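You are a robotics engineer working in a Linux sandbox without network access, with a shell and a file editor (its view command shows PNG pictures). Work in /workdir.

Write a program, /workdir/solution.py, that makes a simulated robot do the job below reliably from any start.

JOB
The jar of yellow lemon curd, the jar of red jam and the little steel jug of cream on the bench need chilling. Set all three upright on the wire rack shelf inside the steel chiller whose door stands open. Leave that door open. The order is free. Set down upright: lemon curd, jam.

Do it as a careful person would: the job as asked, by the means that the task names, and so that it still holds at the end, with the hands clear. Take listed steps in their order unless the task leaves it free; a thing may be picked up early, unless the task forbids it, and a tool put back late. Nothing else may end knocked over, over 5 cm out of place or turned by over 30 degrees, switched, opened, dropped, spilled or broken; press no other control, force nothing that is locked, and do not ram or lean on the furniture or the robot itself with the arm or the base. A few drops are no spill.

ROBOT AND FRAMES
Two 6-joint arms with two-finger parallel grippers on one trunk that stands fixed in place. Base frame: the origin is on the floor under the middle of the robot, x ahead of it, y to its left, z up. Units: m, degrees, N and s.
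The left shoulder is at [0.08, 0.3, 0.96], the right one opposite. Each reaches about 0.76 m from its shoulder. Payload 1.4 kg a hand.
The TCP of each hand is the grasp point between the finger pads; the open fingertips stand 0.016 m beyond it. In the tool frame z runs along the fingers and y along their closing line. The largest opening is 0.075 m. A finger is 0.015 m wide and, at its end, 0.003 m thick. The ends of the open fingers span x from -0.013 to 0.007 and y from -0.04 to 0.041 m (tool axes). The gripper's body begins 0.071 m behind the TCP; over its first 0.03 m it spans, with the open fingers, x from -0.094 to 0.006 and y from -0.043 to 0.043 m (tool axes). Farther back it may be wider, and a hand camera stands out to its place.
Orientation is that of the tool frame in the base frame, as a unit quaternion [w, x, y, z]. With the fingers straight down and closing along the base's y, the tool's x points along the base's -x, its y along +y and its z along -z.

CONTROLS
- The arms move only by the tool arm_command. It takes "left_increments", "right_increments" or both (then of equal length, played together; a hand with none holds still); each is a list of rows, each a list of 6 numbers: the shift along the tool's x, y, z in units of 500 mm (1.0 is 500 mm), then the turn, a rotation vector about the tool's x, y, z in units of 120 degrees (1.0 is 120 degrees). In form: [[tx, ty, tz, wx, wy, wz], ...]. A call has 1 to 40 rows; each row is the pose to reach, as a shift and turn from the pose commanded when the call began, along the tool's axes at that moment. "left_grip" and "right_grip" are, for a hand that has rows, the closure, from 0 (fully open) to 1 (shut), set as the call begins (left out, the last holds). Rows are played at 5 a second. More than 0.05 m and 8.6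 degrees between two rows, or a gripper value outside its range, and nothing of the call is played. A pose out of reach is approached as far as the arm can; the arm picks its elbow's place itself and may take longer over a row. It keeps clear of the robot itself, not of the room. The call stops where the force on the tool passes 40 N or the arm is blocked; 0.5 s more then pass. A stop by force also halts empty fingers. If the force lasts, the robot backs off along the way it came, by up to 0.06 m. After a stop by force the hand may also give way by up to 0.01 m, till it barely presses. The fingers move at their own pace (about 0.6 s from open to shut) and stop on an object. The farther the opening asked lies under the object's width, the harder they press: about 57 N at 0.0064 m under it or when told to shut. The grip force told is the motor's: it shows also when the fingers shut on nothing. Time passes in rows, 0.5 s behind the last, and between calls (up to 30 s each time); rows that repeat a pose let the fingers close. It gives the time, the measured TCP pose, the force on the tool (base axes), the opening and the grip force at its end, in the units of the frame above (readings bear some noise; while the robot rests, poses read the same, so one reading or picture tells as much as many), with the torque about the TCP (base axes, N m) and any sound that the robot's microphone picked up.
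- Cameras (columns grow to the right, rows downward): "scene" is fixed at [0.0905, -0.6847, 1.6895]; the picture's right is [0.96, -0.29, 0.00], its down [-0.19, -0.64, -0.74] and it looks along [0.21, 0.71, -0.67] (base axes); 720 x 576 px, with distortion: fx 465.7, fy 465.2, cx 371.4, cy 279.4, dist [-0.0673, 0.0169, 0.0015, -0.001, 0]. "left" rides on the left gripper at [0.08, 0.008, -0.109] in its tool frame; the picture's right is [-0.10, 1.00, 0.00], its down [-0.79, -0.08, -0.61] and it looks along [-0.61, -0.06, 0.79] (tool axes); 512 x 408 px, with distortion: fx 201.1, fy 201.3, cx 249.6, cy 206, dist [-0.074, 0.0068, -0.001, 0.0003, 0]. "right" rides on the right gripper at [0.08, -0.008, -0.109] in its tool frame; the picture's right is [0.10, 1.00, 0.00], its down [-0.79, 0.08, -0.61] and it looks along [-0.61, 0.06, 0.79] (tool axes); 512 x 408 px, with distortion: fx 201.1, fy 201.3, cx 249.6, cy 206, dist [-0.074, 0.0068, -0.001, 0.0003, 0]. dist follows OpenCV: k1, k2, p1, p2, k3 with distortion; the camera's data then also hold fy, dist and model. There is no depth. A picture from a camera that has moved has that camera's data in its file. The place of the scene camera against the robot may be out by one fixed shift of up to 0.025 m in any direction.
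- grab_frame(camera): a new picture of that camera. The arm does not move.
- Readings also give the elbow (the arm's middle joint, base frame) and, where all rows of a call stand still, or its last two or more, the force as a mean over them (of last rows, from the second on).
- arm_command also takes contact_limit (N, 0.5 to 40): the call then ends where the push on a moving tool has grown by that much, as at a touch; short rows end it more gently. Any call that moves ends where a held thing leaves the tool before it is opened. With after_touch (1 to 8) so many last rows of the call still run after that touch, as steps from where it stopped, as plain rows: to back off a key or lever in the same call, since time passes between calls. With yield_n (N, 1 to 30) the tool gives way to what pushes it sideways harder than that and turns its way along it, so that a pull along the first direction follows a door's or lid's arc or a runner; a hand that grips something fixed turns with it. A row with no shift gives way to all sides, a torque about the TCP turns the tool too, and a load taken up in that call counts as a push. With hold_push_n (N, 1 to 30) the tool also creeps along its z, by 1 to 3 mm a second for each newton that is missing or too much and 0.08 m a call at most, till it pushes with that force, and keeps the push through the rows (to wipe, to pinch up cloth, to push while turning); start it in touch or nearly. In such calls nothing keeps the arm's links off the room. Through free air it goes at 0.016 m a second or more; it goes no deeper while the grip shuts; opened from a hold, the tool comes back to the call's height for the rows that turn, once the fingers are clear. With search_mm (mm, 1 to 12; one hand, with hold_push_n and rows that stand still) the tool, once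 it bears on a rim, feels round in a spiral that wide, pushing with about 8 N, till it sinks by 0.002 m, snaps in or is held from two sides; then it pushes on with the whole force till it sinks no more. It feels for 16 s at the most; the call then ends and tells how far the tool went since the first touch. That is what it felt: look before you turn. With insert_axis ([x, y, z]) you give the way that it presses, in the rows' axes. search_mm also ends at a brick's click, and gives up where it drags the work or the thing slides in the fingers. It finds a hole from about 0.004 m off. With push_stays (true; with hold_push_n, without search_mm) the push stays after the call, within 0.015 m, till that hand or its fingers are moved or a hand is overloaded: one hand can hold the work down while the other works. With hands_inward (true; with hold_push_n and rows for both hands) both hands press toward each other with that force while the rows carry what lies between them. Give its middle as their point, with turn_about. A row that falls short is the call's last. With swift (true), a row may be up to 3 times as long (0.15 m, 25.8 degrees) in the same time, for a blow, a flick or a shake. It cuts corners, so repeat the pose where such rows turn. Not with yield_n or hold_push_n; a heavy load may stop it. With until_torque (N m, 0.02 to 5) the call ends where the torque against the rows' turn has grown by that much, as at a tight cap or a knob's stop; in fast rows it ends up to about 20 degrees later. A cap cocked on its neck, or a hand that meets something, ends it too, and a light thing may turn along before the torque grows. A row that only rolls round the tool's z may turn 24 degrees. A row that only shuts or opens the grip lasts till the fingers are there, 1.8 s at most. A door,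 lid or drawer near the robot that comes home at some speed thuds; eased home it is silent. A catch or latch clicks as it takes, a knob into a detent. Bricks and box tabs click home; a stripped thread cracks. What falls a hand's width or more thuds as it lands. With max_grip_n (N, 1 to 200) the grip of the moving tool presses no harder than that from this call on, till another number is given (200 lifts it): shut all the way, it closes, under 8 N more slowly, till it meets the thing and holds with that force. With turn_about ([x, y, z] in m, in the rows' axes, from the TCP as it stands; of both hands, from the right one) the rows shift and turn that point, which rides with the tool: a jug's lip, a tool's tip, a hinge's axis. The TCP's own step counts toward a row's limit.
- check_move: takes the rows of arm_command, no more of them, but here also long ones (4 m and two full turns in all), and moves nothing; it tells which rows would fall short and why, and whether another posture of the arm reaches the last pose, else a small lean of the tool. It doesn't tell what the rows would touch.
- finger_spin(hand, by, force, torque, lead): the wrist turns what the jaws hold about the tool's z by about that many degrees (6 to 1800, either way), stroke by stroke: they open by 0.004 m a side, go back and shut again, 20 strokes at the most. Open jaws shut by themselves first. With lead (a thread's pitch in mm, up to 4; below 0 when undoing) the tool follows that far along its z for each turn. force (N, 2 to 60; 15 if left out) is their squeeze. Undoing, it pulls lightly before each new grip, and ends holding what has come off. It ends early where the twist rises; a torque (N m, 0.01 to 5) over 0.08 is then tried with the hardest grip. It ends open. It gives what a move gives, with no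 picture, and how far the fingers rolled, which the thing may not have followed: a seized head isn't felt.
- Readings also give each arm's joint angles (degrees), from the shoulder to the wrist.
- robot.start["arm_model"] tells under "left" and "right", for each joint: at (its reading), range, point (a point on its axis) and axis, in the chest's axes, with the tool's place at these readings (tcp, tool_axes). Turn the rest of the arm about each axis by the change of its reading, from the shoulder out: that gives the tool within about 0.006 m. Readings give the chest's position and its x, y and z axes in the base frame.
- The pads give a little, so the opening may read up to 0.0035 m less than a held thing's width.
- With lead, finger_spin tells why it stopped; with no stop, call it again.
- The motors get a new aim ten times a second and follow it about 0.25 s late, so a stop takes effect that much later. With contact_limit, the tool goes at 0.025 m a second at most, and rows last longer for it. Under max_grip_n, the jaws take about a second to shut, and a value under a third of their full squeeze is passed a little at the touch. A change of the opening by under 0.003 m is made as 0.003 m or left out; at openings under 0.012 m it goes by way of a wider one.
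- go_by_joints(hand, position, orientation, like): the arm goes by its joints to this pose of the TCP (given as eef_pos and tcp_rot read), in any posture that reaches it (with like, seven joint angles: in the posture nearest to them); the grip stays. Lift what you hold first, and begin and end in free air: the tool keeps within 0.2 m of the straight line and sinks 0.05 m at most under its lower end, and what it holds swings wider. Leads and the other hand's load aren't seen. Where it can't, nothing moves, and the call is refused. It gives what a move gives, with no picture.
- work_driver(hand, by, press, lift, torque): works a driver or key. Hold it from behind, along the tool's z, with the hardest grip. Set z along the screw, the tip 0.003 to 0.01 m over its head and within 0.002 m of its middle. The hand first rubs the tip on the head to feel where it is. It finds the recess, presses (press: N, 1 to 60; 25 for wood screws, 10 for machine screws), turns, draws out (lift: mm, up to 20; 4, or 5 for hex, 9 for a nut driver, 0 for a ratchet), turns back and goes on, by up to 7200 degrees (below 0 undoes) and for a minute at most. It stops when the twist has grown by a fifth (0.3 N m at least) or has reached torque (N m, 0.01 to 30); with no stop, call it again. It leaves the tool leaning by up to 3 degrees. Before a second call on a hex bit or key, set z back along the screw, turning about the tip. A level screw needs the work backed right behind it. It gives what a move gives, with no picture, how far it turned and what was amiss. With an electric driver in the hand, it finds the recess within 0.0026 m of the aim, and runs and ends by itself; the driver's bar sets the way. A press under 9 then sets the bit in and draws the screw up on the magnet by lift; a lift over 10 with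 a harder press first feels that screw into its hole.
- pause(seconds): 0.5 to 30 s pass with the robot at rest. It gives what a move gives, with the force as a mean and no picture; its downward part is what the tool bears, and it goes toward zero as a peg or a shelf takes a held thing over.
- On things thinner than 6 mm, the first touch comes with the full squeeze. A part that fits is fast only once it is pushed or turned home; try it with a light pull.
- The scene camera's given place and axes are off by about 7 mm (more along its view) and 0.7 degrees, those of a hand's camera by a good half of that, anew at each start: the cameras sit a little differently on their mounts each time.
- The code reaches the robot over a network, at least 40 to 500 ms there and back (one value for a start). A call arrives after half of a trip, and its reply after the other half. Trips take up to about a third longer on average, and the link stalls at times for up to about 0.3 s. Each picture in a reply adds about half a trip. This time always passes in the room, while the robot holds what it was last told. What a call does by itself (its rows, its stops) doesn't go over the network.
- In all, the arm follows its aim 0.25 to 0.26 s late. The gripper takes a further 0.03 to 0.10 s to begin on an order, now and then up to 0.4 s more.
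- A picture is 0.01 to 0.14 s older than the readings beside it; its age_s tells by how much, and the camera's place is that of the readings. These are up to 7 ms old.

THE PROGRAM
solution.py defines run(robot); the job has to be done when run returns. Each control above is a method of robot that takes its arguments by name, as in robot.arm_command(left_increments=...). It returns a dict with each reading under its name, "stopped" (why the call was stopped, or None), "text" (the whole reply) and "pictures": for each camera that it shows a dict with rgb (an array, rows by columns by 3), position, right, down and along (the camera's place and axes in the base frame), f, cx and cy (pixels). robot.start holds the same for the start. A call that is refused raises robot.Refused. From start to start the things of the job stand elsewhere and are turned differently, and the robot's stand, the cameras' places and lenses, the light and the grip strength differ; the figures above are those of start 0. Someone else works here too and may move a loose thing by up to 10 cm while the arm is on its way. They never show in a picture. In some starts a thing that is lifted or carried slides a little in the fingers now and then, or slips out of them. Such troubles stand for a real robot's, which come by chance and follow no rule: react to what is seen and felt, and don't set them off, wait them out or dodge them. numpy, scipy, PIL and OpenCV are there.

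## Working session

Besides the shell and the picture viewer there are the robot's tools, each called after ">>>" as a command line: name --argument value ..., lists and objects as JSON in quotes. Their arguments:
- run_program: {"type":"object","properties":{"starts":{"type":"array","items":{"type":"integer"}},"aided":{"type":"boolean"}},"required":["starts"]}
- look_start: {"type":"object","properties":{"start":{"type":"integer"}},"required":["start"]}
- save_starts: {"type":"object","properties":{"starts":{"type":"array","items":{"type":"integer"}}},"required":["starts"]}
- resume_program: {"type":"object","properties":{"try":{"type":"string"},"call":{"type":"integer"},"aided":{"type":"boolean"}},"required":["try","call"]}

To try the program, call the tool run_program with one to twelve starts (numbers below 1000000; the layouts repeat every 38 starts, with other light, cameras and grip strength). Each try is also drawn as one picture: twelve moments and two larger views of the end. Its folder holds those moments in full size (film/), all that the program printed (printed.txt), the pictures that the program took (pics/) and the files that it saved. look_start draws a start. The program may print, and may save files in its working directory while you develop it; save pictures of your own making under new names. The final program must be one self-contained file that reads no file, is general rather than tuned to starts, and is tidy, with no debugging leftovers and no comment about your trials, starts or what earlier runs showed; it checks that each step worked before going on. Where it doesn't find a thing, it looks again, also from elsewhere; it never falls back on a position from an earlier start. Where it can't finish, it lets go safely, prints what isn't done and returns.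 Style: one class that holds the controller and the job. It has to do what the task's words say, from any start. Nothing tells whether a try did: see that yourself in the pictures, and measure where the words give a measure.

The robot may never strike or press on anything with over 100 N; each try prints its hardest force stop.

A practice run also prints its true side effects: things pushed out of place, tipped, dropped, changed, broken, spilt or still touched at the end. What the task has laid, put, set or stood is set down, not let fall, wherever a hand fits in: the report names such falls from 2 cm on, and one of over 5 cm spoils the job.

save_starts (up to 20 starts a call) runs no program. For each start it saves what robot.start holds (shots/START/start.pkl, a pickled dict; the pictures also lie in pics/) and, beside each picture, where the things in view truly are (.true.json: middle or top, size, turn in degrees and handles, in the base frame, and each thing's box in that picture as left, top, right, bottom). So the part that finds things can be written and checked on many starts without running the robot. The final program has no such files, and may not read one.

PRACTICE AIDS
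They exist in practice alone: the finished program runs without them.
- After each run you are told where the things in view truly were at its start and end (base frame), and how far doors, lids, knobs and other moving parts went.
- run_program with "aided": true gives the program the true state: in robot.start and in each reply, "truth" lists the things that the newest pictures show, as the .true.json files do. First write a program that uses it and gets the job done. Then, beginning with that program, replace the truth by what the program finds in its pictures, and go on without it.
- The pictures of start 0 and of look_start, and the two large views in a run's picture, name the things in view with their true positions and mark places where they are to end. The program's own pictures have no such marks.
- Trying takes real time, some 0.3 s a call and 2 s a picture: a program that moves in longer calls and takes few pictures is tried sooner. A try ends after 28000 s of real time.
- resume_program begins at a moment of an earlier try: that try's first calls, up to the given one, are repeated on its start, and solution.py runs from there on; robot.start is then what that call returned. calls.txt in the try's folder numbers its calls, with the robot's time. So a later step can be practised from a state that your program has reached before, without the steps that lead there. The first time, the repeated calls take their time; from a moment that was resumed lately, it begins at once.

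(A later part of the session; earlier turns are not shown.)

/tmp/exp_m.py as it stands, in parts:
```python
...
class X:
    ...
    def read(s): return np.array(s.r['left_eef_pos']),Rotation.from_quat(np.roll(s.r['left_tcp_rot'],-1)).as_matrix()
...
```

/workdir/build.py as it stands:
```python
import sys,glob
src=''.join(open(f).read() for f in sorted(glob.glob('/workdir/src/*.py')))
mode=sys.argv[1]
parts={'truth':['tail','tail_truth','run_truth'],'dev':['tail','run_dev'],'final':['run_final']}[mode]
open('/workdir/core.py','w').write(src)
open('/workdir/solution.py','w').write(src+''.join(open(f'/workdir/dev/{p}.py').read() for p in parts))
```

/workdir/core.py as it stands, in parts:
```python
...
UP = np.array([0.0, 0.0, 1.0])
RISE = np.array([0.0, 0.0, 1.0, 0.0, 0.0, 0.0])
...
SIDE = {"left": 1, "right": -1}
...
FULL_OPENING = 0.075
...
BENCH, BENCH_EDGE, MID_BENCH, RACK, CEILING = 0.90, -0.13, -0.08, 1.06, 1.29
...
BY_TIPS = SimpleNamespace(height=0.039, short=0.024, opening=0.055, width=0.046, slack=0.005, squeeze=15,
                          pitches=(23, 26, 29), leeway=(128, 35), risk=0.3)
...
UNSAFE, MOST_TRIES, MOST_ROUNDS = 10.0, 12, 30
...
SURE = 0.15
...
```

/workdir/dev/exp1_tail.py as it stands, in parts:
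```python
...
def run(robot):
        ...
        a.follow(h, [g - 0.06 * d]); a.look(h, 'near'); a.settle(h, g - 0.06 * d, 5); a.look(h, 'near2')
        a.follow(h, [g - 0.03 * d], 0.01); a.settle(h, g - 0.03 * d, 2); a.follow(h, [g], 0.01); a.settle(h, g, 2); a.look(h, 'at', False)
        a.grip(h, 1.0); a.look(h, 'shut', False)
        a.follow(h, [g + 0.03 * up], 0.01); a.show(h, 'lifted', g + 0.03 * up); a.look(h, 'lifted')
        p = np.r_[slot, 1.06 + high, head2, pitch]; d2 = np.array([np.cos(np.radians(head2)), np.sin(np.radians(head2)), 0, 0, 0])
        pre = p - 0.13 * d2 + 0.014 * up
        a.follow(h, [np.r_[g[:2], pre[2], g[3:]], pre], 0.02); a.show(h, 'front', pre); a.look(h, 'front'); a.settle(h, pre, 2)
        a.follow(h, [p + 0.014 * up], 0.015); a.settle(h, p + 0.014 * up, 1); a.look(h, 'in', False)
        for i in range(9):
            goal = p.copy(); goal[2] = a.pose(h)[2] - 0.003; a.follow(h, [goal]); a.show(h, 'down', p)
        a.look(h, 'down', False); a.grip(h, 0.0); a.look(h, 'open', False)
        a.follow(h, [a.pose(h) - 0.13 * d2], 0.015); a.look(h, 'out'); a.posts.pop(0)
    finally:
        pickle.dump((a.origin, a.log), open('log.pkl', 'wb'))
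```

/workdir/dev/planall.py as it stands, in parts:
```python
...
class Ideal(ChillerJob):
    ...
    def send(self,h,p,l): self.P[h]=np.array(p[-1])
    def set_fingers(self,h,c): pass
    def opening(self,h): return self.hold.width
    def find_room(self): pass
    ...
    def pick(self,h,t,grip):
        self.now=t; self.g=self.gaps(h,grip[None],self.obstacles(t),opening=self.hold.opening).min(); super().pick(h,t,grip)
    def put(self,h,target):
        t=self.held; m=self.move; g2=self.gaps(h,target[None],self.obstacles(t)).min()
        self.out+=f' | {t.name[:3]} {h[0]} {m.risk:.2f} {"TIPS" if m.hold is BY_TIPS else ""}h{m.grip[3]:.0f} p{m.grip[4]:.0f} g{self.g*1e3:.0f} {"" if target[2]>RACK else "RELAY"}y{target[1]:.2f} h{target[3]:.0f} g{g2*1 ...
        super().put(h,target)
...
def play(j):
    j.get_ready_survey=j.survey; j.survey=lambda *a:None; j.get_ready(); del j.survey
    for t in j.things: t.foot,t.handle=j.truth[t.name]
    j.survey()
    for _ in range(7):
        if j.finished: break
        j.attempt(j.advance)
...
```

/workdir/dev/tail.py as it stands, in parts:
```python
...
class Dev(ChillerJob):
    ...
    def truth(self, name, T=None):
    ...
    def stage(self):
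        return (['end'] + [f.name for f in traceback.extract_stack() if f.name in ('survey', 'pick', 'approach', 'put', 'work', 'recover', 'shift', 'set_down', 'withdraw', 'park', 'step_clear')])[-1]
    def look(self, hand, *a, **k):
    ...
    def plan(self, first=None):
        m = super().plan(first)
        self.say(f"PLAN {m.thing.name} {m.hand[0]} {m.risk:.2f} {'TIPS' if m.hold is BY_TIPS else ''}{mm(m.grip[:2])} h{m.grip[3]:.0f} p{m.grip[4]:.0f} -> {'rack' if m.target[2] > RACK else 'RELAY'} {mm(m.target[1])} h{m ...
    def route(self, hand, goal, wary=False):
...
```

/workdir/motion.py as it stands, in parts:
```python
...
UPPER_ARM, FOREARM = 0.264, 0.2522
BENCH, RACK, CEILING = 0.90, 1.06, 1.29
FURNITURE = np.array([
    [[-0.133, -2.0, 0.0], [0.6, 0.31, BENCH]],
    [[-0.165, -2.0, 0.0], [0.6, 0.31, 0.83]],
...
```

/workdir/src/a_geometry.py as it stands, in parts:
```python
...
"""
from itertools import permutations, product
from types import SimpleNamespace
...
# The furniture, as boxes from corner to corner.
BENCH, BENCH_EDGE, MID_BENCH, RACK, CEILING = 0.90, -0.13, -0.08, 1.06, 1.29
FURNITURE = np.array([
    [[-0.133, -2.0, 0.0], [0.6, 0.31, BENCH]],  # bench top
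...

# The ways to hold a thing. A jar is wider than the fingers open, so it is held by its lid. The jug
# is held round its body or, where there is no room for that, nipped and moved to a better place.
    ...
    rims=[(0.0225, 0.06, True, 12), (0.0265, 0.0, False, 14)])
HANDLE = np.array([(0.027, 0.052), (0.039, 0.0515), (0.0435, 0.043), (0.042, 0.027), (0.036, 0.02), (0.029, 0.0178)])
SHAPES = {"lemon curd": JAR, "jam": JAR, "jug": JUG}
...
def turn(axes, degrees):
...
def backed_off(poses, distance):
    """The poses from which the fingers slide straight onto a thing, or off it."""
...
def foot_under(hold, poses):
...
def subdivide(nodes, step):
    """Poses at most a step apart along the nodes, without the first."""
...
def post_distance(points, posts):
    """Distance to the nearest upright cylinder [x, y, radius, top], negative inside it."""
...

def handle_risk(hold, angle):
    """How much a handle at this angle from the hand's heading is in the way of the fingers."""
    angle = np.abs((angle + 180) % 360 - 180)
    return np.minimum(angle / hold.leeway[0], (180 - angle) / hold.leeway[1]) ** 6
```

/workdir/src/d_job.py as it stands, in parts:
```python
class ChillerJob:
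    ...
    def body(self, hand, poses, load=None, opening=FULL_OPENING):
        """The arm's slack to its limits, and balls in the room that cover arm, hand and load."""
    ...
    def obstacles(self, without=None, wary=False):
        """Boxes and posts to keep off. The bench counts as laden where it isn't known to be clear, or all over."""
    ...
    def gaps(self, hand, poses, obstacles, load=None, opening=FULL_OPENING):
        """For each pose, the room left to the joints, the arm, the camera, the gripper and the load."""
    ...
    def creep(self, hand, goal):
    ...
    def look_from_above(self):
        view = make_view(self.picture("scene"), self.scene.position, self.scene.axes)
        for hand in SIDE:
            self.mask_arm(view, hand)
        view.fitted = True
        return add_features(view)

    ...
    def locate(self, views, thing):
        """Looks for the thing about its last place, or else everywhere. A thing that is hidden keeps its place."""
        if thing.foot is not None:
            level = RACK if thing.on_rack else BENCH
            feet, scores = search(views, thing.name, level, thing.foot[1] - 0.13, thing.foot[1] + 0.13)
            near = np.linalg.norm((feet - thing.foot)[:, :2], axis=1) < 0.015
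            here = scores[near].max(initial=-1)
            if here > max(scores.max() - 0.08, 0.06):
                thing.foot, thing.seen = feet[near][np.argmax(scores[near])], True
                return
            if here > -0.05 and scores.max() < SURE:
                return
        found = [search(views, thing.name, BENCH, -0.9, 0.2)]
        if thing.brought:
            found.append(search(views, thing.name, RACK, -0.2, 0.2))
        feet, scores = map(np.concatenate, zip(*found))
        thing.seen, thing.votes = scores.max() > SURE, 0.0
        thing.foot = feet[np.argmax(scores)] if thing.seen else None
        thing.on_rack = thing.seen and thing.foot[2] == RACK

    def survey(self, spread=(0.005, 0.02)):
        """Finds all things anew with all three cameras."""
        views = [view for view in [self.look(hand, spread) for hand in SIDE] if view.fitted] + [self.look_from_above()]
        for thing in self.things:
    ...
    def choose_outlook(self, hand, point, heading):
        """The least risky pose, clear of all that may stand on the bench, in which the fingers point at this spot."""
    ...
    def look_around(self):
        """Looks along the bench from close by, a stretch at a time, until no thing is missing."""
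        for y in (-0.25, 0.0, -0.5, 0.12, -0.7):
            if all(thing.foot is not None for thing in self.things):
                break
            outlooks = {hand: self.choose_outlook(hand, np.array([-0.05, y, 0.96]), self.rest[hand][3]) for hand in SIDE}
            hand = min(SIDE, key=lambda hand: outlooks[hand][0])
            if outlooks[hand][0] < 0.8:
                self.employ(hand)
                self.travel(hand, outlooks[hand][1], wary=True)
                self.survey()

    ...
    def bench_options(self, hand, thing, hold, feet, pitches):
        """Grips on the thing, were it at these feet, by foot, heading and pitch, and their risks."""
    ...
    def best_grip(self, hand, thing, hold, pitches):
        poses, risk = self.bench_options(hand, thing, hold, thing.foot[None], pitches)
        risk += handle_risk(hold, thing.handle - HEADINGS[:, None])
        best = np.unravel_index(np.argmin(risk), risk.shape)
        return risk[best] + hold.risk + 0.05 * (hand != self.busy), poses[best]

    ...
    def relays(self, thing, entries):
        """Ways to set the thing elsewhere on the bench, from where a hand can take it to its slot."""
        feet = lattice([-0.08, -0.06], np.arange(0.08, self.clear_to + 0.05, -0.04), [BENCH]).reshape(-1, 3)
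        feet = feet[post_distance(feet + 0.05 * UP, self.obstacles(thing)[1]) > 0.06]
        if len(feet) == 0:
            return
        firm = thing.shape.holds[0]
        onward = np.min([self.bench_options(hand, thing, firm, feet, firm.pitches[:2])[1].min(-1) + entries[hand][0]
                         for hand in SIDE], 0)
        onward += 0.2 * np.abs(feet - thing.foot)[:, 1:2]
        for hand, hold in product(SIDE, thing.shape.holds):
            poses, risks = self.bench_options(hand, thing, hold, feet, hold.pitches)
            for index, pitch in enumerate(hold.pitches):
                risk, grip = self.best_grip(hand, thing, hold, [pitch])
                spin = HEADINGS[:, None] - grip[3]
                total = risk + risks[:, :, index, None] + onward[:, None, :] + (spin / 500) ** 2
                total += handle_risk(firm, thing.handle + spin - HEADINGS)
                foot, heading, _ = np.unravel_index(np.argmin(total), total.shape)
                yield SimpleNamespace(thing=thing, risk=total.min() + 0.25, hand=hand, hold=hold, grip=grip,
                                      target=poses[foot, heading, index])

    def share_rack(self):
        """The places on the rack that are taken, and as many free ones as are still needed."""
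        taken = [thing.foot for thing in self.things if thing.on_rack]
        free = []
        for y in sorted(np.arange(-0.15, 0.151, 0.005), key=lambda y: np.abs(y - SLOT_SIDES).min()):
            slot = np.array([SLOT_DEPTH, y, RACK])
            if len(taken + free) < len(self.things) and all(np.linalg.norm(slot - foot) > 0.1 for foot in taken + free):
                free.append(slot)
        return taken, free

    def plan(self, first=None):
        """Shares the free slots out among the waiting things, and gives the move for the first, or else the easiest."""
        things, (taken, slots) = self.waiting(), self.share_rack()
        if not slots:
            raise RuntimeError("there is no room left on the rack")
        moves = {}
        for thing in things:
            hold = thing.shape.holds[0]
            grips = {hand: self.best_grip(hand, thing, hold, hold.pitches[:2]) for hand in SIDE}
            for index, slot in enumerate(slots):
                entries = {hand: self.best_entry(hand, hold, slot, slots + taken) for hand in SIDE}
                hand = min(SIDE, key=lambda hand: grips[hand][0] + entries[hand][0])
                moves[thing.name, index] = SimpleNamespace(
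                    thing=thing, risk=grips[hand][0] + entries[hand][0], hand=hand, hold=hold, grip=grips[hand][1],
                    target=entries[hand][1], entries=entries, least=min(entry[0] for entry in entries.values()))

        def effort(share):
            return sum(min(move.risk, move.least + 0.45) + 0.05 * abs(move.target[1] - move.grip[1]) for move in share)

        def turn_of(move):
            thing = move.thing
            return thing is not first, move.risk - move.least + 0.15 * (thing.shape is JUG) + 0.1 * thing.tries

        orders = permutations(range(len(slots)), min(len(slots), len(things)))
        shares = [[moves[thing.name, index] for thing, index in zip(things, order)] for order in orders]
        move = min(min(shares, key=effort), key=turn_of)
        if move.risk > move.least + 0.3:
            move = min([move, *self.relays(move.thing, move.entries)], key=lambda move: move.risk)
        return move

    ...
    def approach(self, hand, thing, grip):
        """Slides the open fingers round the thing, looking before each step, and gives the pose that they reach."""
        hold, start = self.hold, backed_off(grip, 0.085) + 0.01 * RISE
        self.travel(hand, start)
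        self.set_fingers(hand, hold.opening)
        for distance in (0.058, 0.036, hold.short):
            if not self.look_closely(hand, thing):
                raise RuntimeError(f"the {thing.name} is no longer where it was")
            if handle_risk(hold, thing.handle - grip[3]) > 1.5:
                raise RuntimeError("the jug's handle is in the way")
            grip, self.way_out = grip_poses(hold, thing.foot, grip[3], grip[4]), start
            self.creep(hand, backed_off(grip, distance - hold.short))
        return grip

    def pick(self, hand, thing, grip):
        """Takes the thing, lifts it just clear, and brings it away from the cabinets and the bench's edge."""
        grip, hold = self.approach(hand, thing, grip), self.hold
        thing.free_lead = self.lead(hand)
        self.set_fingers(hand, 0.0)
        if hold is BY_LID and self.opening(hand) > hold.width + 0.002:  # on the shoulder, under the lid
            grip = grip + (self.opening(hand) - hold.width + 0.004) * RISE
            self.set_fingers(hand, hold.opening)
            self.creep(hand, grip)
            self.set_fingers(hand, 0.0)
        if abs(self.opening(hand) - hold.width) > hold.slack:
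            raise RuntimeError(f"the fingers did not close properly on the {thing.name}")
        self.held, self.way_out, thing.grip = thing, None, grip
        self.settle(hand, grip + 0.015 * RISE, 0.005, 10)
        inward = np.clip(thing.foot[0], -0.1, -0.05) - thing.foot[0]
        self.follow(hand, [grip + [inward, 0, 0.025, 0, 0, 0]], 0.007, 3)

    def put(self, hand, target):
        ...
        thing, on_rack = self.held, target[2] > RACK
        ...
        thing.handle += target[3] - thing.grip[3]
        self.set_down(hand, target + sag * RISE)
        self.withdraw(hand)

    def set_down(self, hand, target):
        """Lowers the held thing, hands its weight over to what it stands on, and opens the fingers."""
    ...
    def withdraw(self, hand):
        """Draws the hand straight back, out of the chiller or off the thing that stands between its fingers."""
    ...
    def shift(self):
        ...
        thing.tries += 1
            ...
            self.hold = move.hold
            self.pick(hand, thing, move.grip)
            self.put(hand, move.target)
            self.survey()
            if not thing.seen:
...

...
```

View /tmp/v.png

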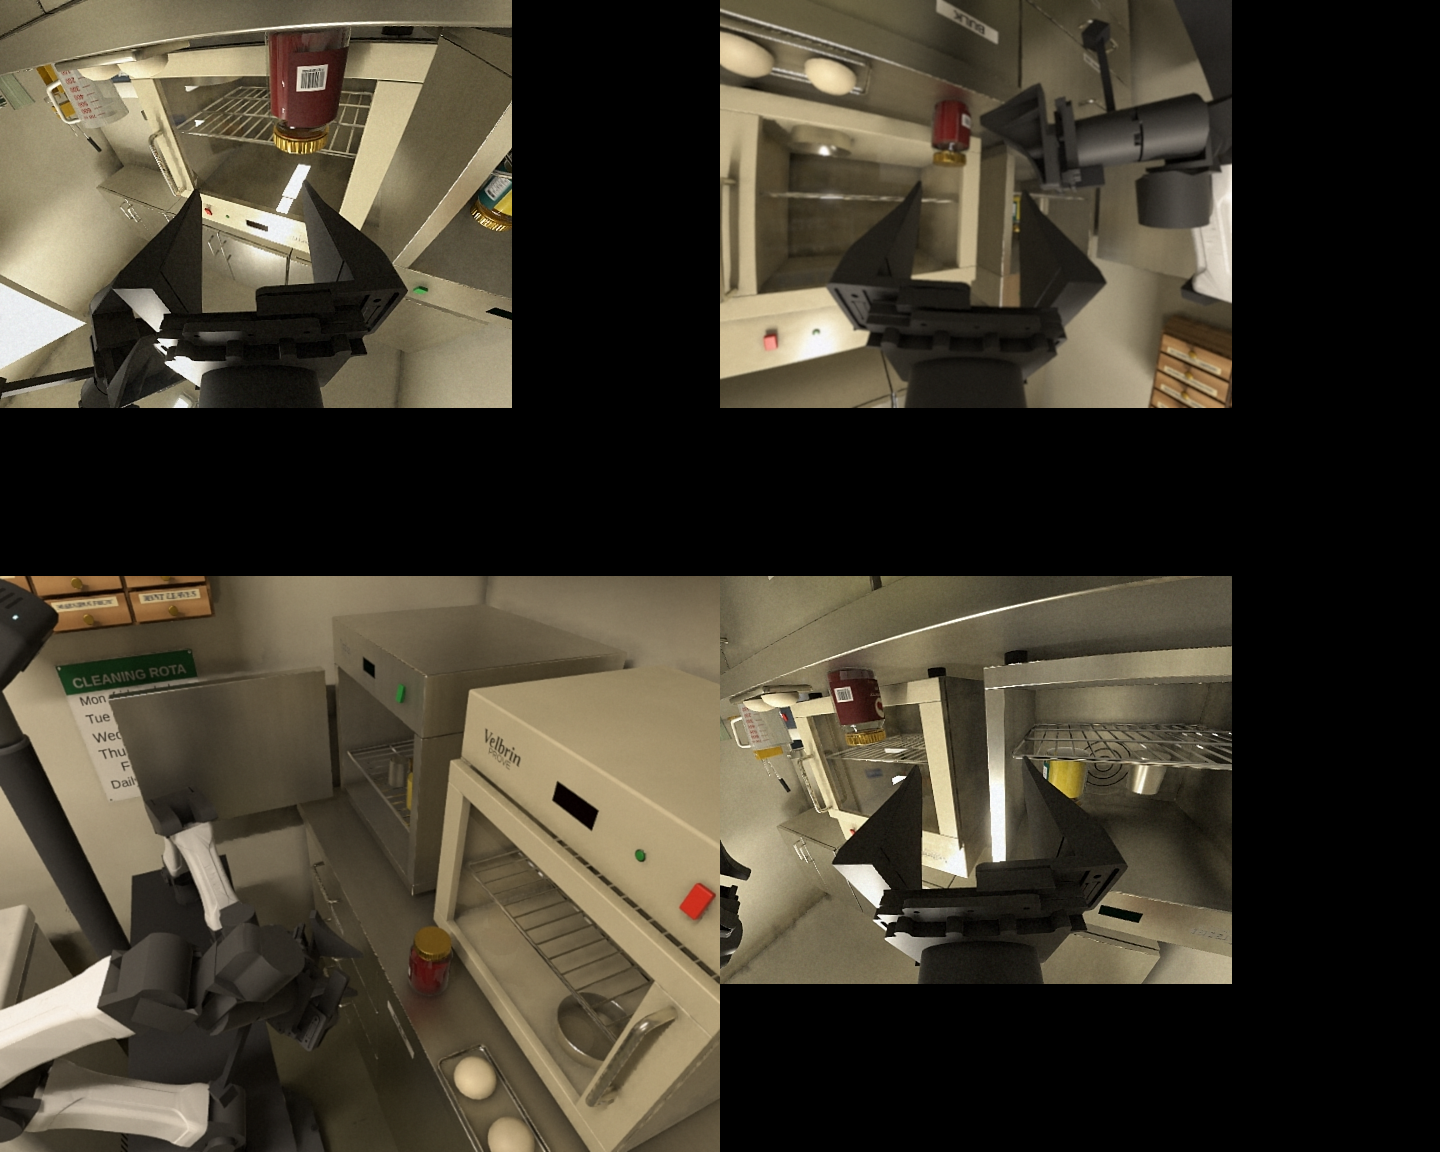

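```bash
cd /workdir && rm -rf /tmp/src_v5 && cp -r src /tmp/src_v5 && python - <<'E'
from dev.sub import *
s=open(A).read()
i,j=s.index('# The ways to hold a thing.'),s.index('HANDLE = np.array')
s=s[:i]+'''# The ways to hold a thing. A jar is wider than the fingers open, so it is held by its lid. The jug is
# held round its body. Where the open hand has no room, the shut fingers press on the far side of the
# thing's top and draw it out. "short" is how far the grasp point stays off the thing's axis, "leeway"
# how far a handle may point from straight ahead and from straight back, and "press" how far the
# command lies under the top. Only a nearly level hand fits into the chiller.
BY_LID = SimpleNamespace(height=0.1, short=0.0, hover=0.0, opening=FULL_OPENING, squeeze=60, leeway=(np.inf, np.inf),
                         pitches=(2, 6, 20, 45, 75), rack_pitch=2, width=0.063, slack=0.0025, pace=0.006)
BY_BODY = SimpleNamespace(height=0.038, short=0.003, hover=0.0, opening=FULL_OPENING, squeeze=10, leeway=(72, 52),
                          pitches=(11, 17, 28, 35, 45, 60, 85), rack_pitch=14, width=0.048, slack=0.005, pace=0.015)
ON_LID = SimpleNamespace(height=0.1226, short=-0.003, hover=0.014, opening=0.0, squeeze=15, leeway=(np.inf, np.inf),
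                         pitches=(3, 6), press=0.035)
ON_RIM = SimpleNamespace(height=0.0687, short=-0.016, hover=0.014, opening=0.0, squeeze=15, leeway=(np.inf, np.inf),
                         pitches=(19, 21, 23), press=0.022)

# The things. "walls" and "rims" give the outline that a camera sees.
JAR = SimpleNamespace(
    radius=0.038, height=0.115, hold=BY_LID, draw=ON_LID, steady_from=0.09, doubt=(0.01, 0.008, 0.006),
    walls=[(0.0325, 0.101, 0.0325, 0.114, 5), (0.0378, 0.01, 0.0378, 0.076, 6)],
    rims=[(0.0325, 0.115, True, 14), (0.0325, 0.099, False, 14), (0.036, 0.001, False, 6)])
JUG = SimpleNamespace(
    radius=0.027, height=0.06, hold=BY_BODY, draw=ON_RIM, steady_from=0.0, doubt=(0.005, 0.004, 0.003),
    walls=[(0.0265, 0.004, 0.0229, 0.058, 10)],
    rims=[(0.0225, 0.06, True, 12), (0.0265, 0.0, False, 14)])
'''+s[j:]
open(A,'w').write(s)
sub(D,'''        thing.seen, thing.votes = scores.max() > SURE, 0.0
        thing.foot = feet[np.argmax(scores)] if thing.seen else None
        thing.on_rack = thing.seen and thing.foot[2] == RACK
''','''        thing.seen, thing.votes = scores.max() > SURE, 0.0
        if thing.seen:
            thing.foot = feet[np.argmax(scores)]
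            thing.on_rack = thing.foot[2] == RACK
        elif not thing.on_rack:  # a place on the rack stays taken
            thing.foot = None
''')
sub(D,'''        """Looks along the bench from close by, a stretch at a time, until no thing is missing."""
        for y in (-0.25, 0.0, -0.5, 0.12, -0.7):
            if all(thing.foot is not None for thing in self.things):
                break
            outlooks = {hand: self.choose_outlook(hand, np.array([-0.05, y, 0.96]), self.rest[hand][3]) for hand in SIDE}
''','''        """Looks from close by at the rack and along the bench, a stretch at a time, until no thing is missing."""
        spots = [(0.0, thing.foot[1] / 2, RACK + 0.1) for thing in self.things if thing.on_rack and not thing.seen]
        for spot in np.array(spots + [(-0.05, y, BENCH + 0.06) for y in (-0.25, 0.0, -0.5, 0.12, -0.7)]):
            if all(thing.seen for thing in self.things):
                break
            outlooks = {hand: self.choose_outlook(hand, spot, self.rest[hand][3]) for hand in SIDE}
''')
sub(D,"return risk[best] + hold.risk + 0.05","return risk[best] + 0.05")
sub(D,"        firm = thing.shape.holds[0]\n","        hold = thing.shape.hold\n")
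sub(D,"thing, firm, feet, firm.pitches[:2])","thing, hold, feet, hold.pitches[:2])")
sub(D,"for hand, hold in product(SIDE, thing.shape.holds):","for hand in SIDE:")
sub(D,"handle_risk(firm,","handle_risk(hold,")
sub(D,"hold = thing.shape.holds[0]","hold = thing.shape.hold")
sub(A,"import permutations, product","import permutations")
sub(D,'''    def share_rack(self):''','''    def draws(self, thing, entries):
        """Ways to draw the thing out toward the bench's edge, if it stands far back and the way is free."""
        hold, way = thing.shape.draw, np.linspace(thing.foot, [OUT_IN_FRONT, *thing.foot[1:]], 8)
        room = post_distance(way + 0.03 * UP, self.obstacles(thing)[1]).min() - thing.shape.radius
        if thing.foot[0] > OUT_IN_FRONT + 0.015 and room > 0:
            for hand in SIDE:
                poses, risks = self.bench_options(hand, thing, hold, way[::7], hold.pitches)
                best = np.unravel_index(np.argmin(risks.sum(0)), risks.shape[1:])
                risk = 0.5 + risks.sum(0)[best] + min(entry[0] for entry in entries.values())
                yield SimpleNamespace(thing=thing, risk=risk, hand=hand, hold=hold, grip=poses[0][best],
                                      target=poses[1][best])

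    def share_rack(self):''')
sub(D,'''            move = min([move, *self.relays(move.thing, move.entries)], key=lambda move: move.risk)
''','''            others = *self.relays(move.thing, move.entries), *self.draws(move.thing, move.entries)
            move = min(move, *others, key=lambda move: move.risk)
'''.replace("min(move, *others, key","min([move, *others], key"))
sub(A,"BENCH, BENCH_EDGE, MID_BENCH, RACK, CEILING = 0.90, -0.13, -0.08, 1.06, 1.29\n","BENCH, RACK, CEILING = 0.90, 1.06, 1.29\nBENCH_EDGE, MID_BENCH, OUT_IN_FRONT = -0.13, -0.08, -0.05\n")
sub(D,"np.clip(thing.foot[0], -0.1, -0.05)","np.clip(thing.foot[0], -0.1, OUT_IN_FRONT)")
sub(D,'''        """Slides the open fingers round the thing, looking before each step, and gives the pose that they reach."""
        hold, start = self.hold, backed_off(grip, 0.085) + 0.01 * RISE
''','''        """Slides the fingers round the thing, or over it, looking before each step, and gives the grip anew."""
        hold, start = self.hold, backed_off(grip, 0.085) + max(self.hold.hover, 0.01) * RISE
''')
sub(D,"self.creep(hand, backed_off(grip, distance - hold.short))","self.creep(hand, backed_off(grip, distance - hold.short) + hold.hover * RISE)")
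sub(D,'''    def pick(self, hand, thing, grip):''','''    def draw_out(self, hand, thing, grip):
        """Presses the shut fingers on the thing's top and draws it toward the bench's edge."""
        grip, hold = self.approach(hand, thing, grip), self.hold
        end, lead = grip + [OUT_IN_FRONT - thing.foot[0], 0, 0, 0, 0, 0], self.lead(hand)
        above, pressed = hold.hover * RISE, hold.press * np.array([0, 0, -1, 0, 180, 0])  # the wrist gives way, too
        self.way_out = backed_off(end, 0.085) + above
        nodes = [grip + above, grip + pressed, end + pressed, end + above]
        for leg in zip(nodes, nodes[1:]):
            self.send(hand, subdivide(leg, 0.005), lead)
        thing.foot, thing.seen, thing.votes = foot_under(hold, end), False, 0.0

    def pick(self, hand, thing, grip):''')
sub(D,'''        self.set_down(hand, target + sag * RISE)
        self.withdraw(hand)
''','''        self.set_down(hand, target + sag * RISE)
        self.withdraw(hand)
''')
sub(D,'''        thing.foot, thing.seen, thing.votes = foot_under(hold, end), False, 0.0
''','''        thing.foot, thing.seen, thing.votes = foot_under(hold, end), False, 0.0
        self.withdraw(hand)
''')
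sub(D,'''            self.pick(hand, thing, move.grip)
            self.put(hand, move.target)
''','''            if move.hold is thing.shape.draw:
                self.draw_out(hand, thing, move.grip)
            else:
                self.pick(hand, thing, move.grip)
                self.put(hand, move.target)
''')
sub(T,"'TIPS' if m.hold is BY_TIPS else ''","'DRAW' if m.hold is m.thing.shape.draw else ''")
sub(T,"'withdraw', 'park'","'draw_out', 'withdraw', 'park'")
P='dev/planall.py'
sub(P,'''{"TIPS" if m.hold is BY_TIPS else ""}''','')
sub(P,"    def put(self,h,target):",'''    def draw_out(self,h,t,grip):
        m=self.move; g=self.gaps(h,np.array([grip,m.target]),self.obstacles(t),opening=0.0)
        self.out+=f' | {t.name[:3]} {h[0]} {m.risk:.2f} DRAW h{grip[3]:.0f} p{grip[4]:.0f} g{(g*1e3).round().astype(int).tolist()}'
        super().draw_out(h,t,grip)
    def put(self,h,target):''')
sub(P,"return self.hold.width","return getattr(self.hold,'width',0)")
sub(P,"t.foot,t.handle=j.truth[t.name]","t.foot,t.handle=j.truth[t.name]")
E
python build.py dev && cd dev && time python planall.py quick 6 33 13 37 27
```

```text
Traceback (most recent call last):
  File "/workdir/dev/planall.py", line 54, in <module>
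    t0=time.time(); j=setup(s,real,problems); play(j)
                      ~~~~~^^^^^^^^^^^^^^^^^
  File "/workdir/dev/planall.py", line 40, in setup
    st=lib.start(s); j=Ideal(SimpleNamespace(start=st,Refused=KeyError)); yaw,o=lib.room(s); j.axes=turn('z',np.degrees(yaw)); j.origin=o
  File "/workdir/lib.py", line 7, in start
    def start(s): return pickle.load(open(f'shots/{s}/start.pkl','rb'))
                                     ~~~~^^^^^^^^^^^^^^^^^^^^^^^^^^^^^
FileNotFoundError: [Errno 2] No such file or directory: 'shots/6/start.pkl'

real	0m0.540s
user	0m0.650s
sys	0m0.052s
```

```bash
cd /workdir && time python dev/planall.py quick 6 33 13 37 27
```

```text
 6 | lem l 0.01 h0 p2 g40 y0.13 h0 g31 | jam r 0.01 h-6 p6 g44 y-0.12 h3 g28 | jug r 1.36 DRAW h-12 p23 g[[126, 36, 13, 3], [110, 102, 37, 33]] | jug r 0.69 h42 p35 g14 RELAYy-0.28 h-24 g29 | jug l 0.00 h6 p11 g32 y0.00 h0 g31  12s
33 | lem l 0.00 h0 p2 g40 y-0.12 h0 g31 | jam l 0.01 h0 p2 g38 y0.13 h0 g31 | jug l 1.22 DRAW h6 p21 g[[188, 61, 9, 7], [178, 122, 34, 33]] | jug l 0.00 h0 p17 g31 y0.00 h0 g31  7s
13 | lem l 0.07 h-30 p6 g26 y0.13 h0 g31 | jug r 0.02 h42 p17 g24 y-0.12 h0 g31 | jam r 1.34 DRAW h0 p3 g[[131, 71, 20, 3], [81, 94, 36, 47]] | jam r 0.10 h12 p6 g28 y0.00 h15 g19  4s
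37 | lem l 0.00 h0 p6 g34 y-0.12 h0 g31 | jam l 0.01 h-18 p2 g38 y0.13 h0 g31 | jug l 1.22 DRAW h-60 p23 g[[169, 23, 13, 8], [196, 52, 13, 35]] | jug l 0.52 h-48 p35 g16 RELAYy-0.36 h-6 g29 | jug l 0.00 h-24 p11 g32 y0.00 h0 g31  13s
27 | lem l 0.01 h0 p2 g40 y0.13 h0 g31 | jam r 0.01 h-18 p6 g42 y-0.12 h3 g28 | jug l 1.04 DRAW h-54 p23 g[[152, 54, 13, 12], [174, 78, 13, 35]] | jug l 0.28 h-30 p17 g18 y0.00 h0 g31  7s
real	0m43.888s
user	0m42.858s
sys	0m1.187s
```

```bash
cd /workdir && python - <<'E'
from dev.sub import *
s=open(D).read()
i,j=s.index('    def draws(self'),s.index('    def share_rack')
s=s[:i]+'''    def draws(self, thing, entries):
        """Ways to draw the thing a stroke toward the bench's edge, if it stands far back and nothing is in the way."""
        hold, end = thing.shape.draw, thing.foot + [-STROKE, 0, 0.03]
        if end[0] > MID_BENCH + 0.01 and post_distance(end, self.obstacles(thing)[1]) > thing.shape.radius:
            for hand in SIDE:
                poses, risks = self.bench_options(hand, thing, hold, thing.foot[None], hold.pitches)
                risks += 0.6 + min(entry[0] for entry in entries.values()) + UNSAFE * (np.abs(poses[..., 3]) > 20)
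                grip = poses.reshape(-1, 6)[np.argmin(risks)]
                yield SimpleNamespace(thing=thing, risk=risks.min(), hand=hand, hold=hold, grip=grip, target=None)

'''+s[j:]
open(D,'w').write(s)
sub(D,'''        """Presses the shut fingers on the thing's top and draws it toward the bench's edge."""
        grip, hold = self.approach(hand, thing, grip), self.hold
        end, lead = grip + [OUT_IN_FRONT - thing.foot[0], 0, 0, 0, 0, 0], self.lead(hand)
''','''        """Presses the shut fingers on the thing's top and draws it straight back, by so little that it can't swerve."""
        grip, hold = self.approach(hand, thing, grip), self.hold
        end, lead = grip - STROKE * np.r_[turn("z", grip[3])[:, 0], 0, 0, 0], self.lead(hand)
''')
sub(D,"self.way_out = backed_off(end, 0.085) + above","self.way_out = backed_off(end, 0.06) + above")
sub(A,"BENCH, RACK, CEILING = 0.90, 1.06, 1.29\nBENCH_EDGE, MID_BENCH, OUT_IN_FRONT = -0.13, -0.08, -0.05\n","BENCH, BENCH_EDGE, MID_BENCH, RACK, CEILING = 0.90, -0.13, -0.08, 1.06, 1.29\n")
sub(D,"np.clip(thing.foot[0], -0.1, OUT_IN_FRONT)","np.clip(thing.foot[0], -0.1, -0.05)")
sub(A,"pitches=(19, 21, 23), press=0.022)\n","pitches=(19, 21, 23), press=0.022)\nSTROKE = 0.04\n")
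sub(T,'''-> {'rack' if m.target[2] > RACK else 'RELAY'} {mm(m.target[1])} h{m.target[3]:.0f}", loud=bool(first) and (m.risk > 0.4 or m.target[2] < RACK))''','''" + ('' if m.target is None else f"-> {'rack' if m.target[2] > RACK else 'RELAY'} {mm(m.target[1])} h{m.target[3]:.0f}"), loud=bool(first) and (m.risk > 0.4 or m.target[2] < RACK))''')
sub('dev/planall.py',"np.array([grip,m.target])","grip[None]")
sub('dev/planall.py',"range(7)","range(9)")
E
python build.py dev && time python dev/planall.py quick 6 33 13 37 27
```

```text
 6 | lem l 0.01 h0 p2 g40 y0.13 h0 g31 | jam r 0.01 h-6 p6 g44 y-0.12 h3 g28 | jug l 1.46 DRAW h-12 p23 g[[164, 57, 13, 3]] | jug l 0.65 DRAW h6 p23 g[[108, 89, 19, 28]] | jug l 0.39 h-42 p17 g12 y0.00 h0 g31  18s
33 | lem l 0.00 h0 p2 g40 y-0.12 h0 g31 | jam l 0.01 h0 p2 g38 y0.13 h0 g31 | jug l 1.32 DRAW h6 p21 g[[188, 61, 9, 7]] | jug l 0.10 h6 p17 g18 y0.00 h0 g31  7s
13 | lem l 0.07 h-30 p6 g26 y0.13 h0 g31 | jug r 0.02 h42 p17 g24 y-0.12 h0 g31 | jam r 1.44 DRAW h0 p3 g[[131, 71, 20, 3]] | jam r 0.71 DRAW h0 p6 g[[117, 102, 23, 24]] | jam r 0.66 h6 p20 g9 RELAYy-0.28 h0 g44 | jam r 0.10 h18 p6 g33 y0.00 h15 g19  9s
37 | lem l 0.00 h0 p6 g34 y-0.12 h0 g31 | jam l 0.01 h-18 p2 g38 y0.13 h0 g31 | jug l 1.66 h-36 p35 g2 RELAYy-0.36 h0 g29 | jug l 0.01 h-30 p11 g32 y0.00 h0 g31  7s
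27 | lem l 0.01 h0 p2 g40 y0.13 h0 g31 | jam r 0.01 h-18 p6 g42 y-0.12 h3 g28 | jug r 1.07 h-24 p28 g8 RELAYy-0.40 h12 g30 | jug l 0.01 h-24 p11 g32 y0.00 h0 g31  8s
real	0m49.227s
user	0m48.281s
sys	0m1.108s
```

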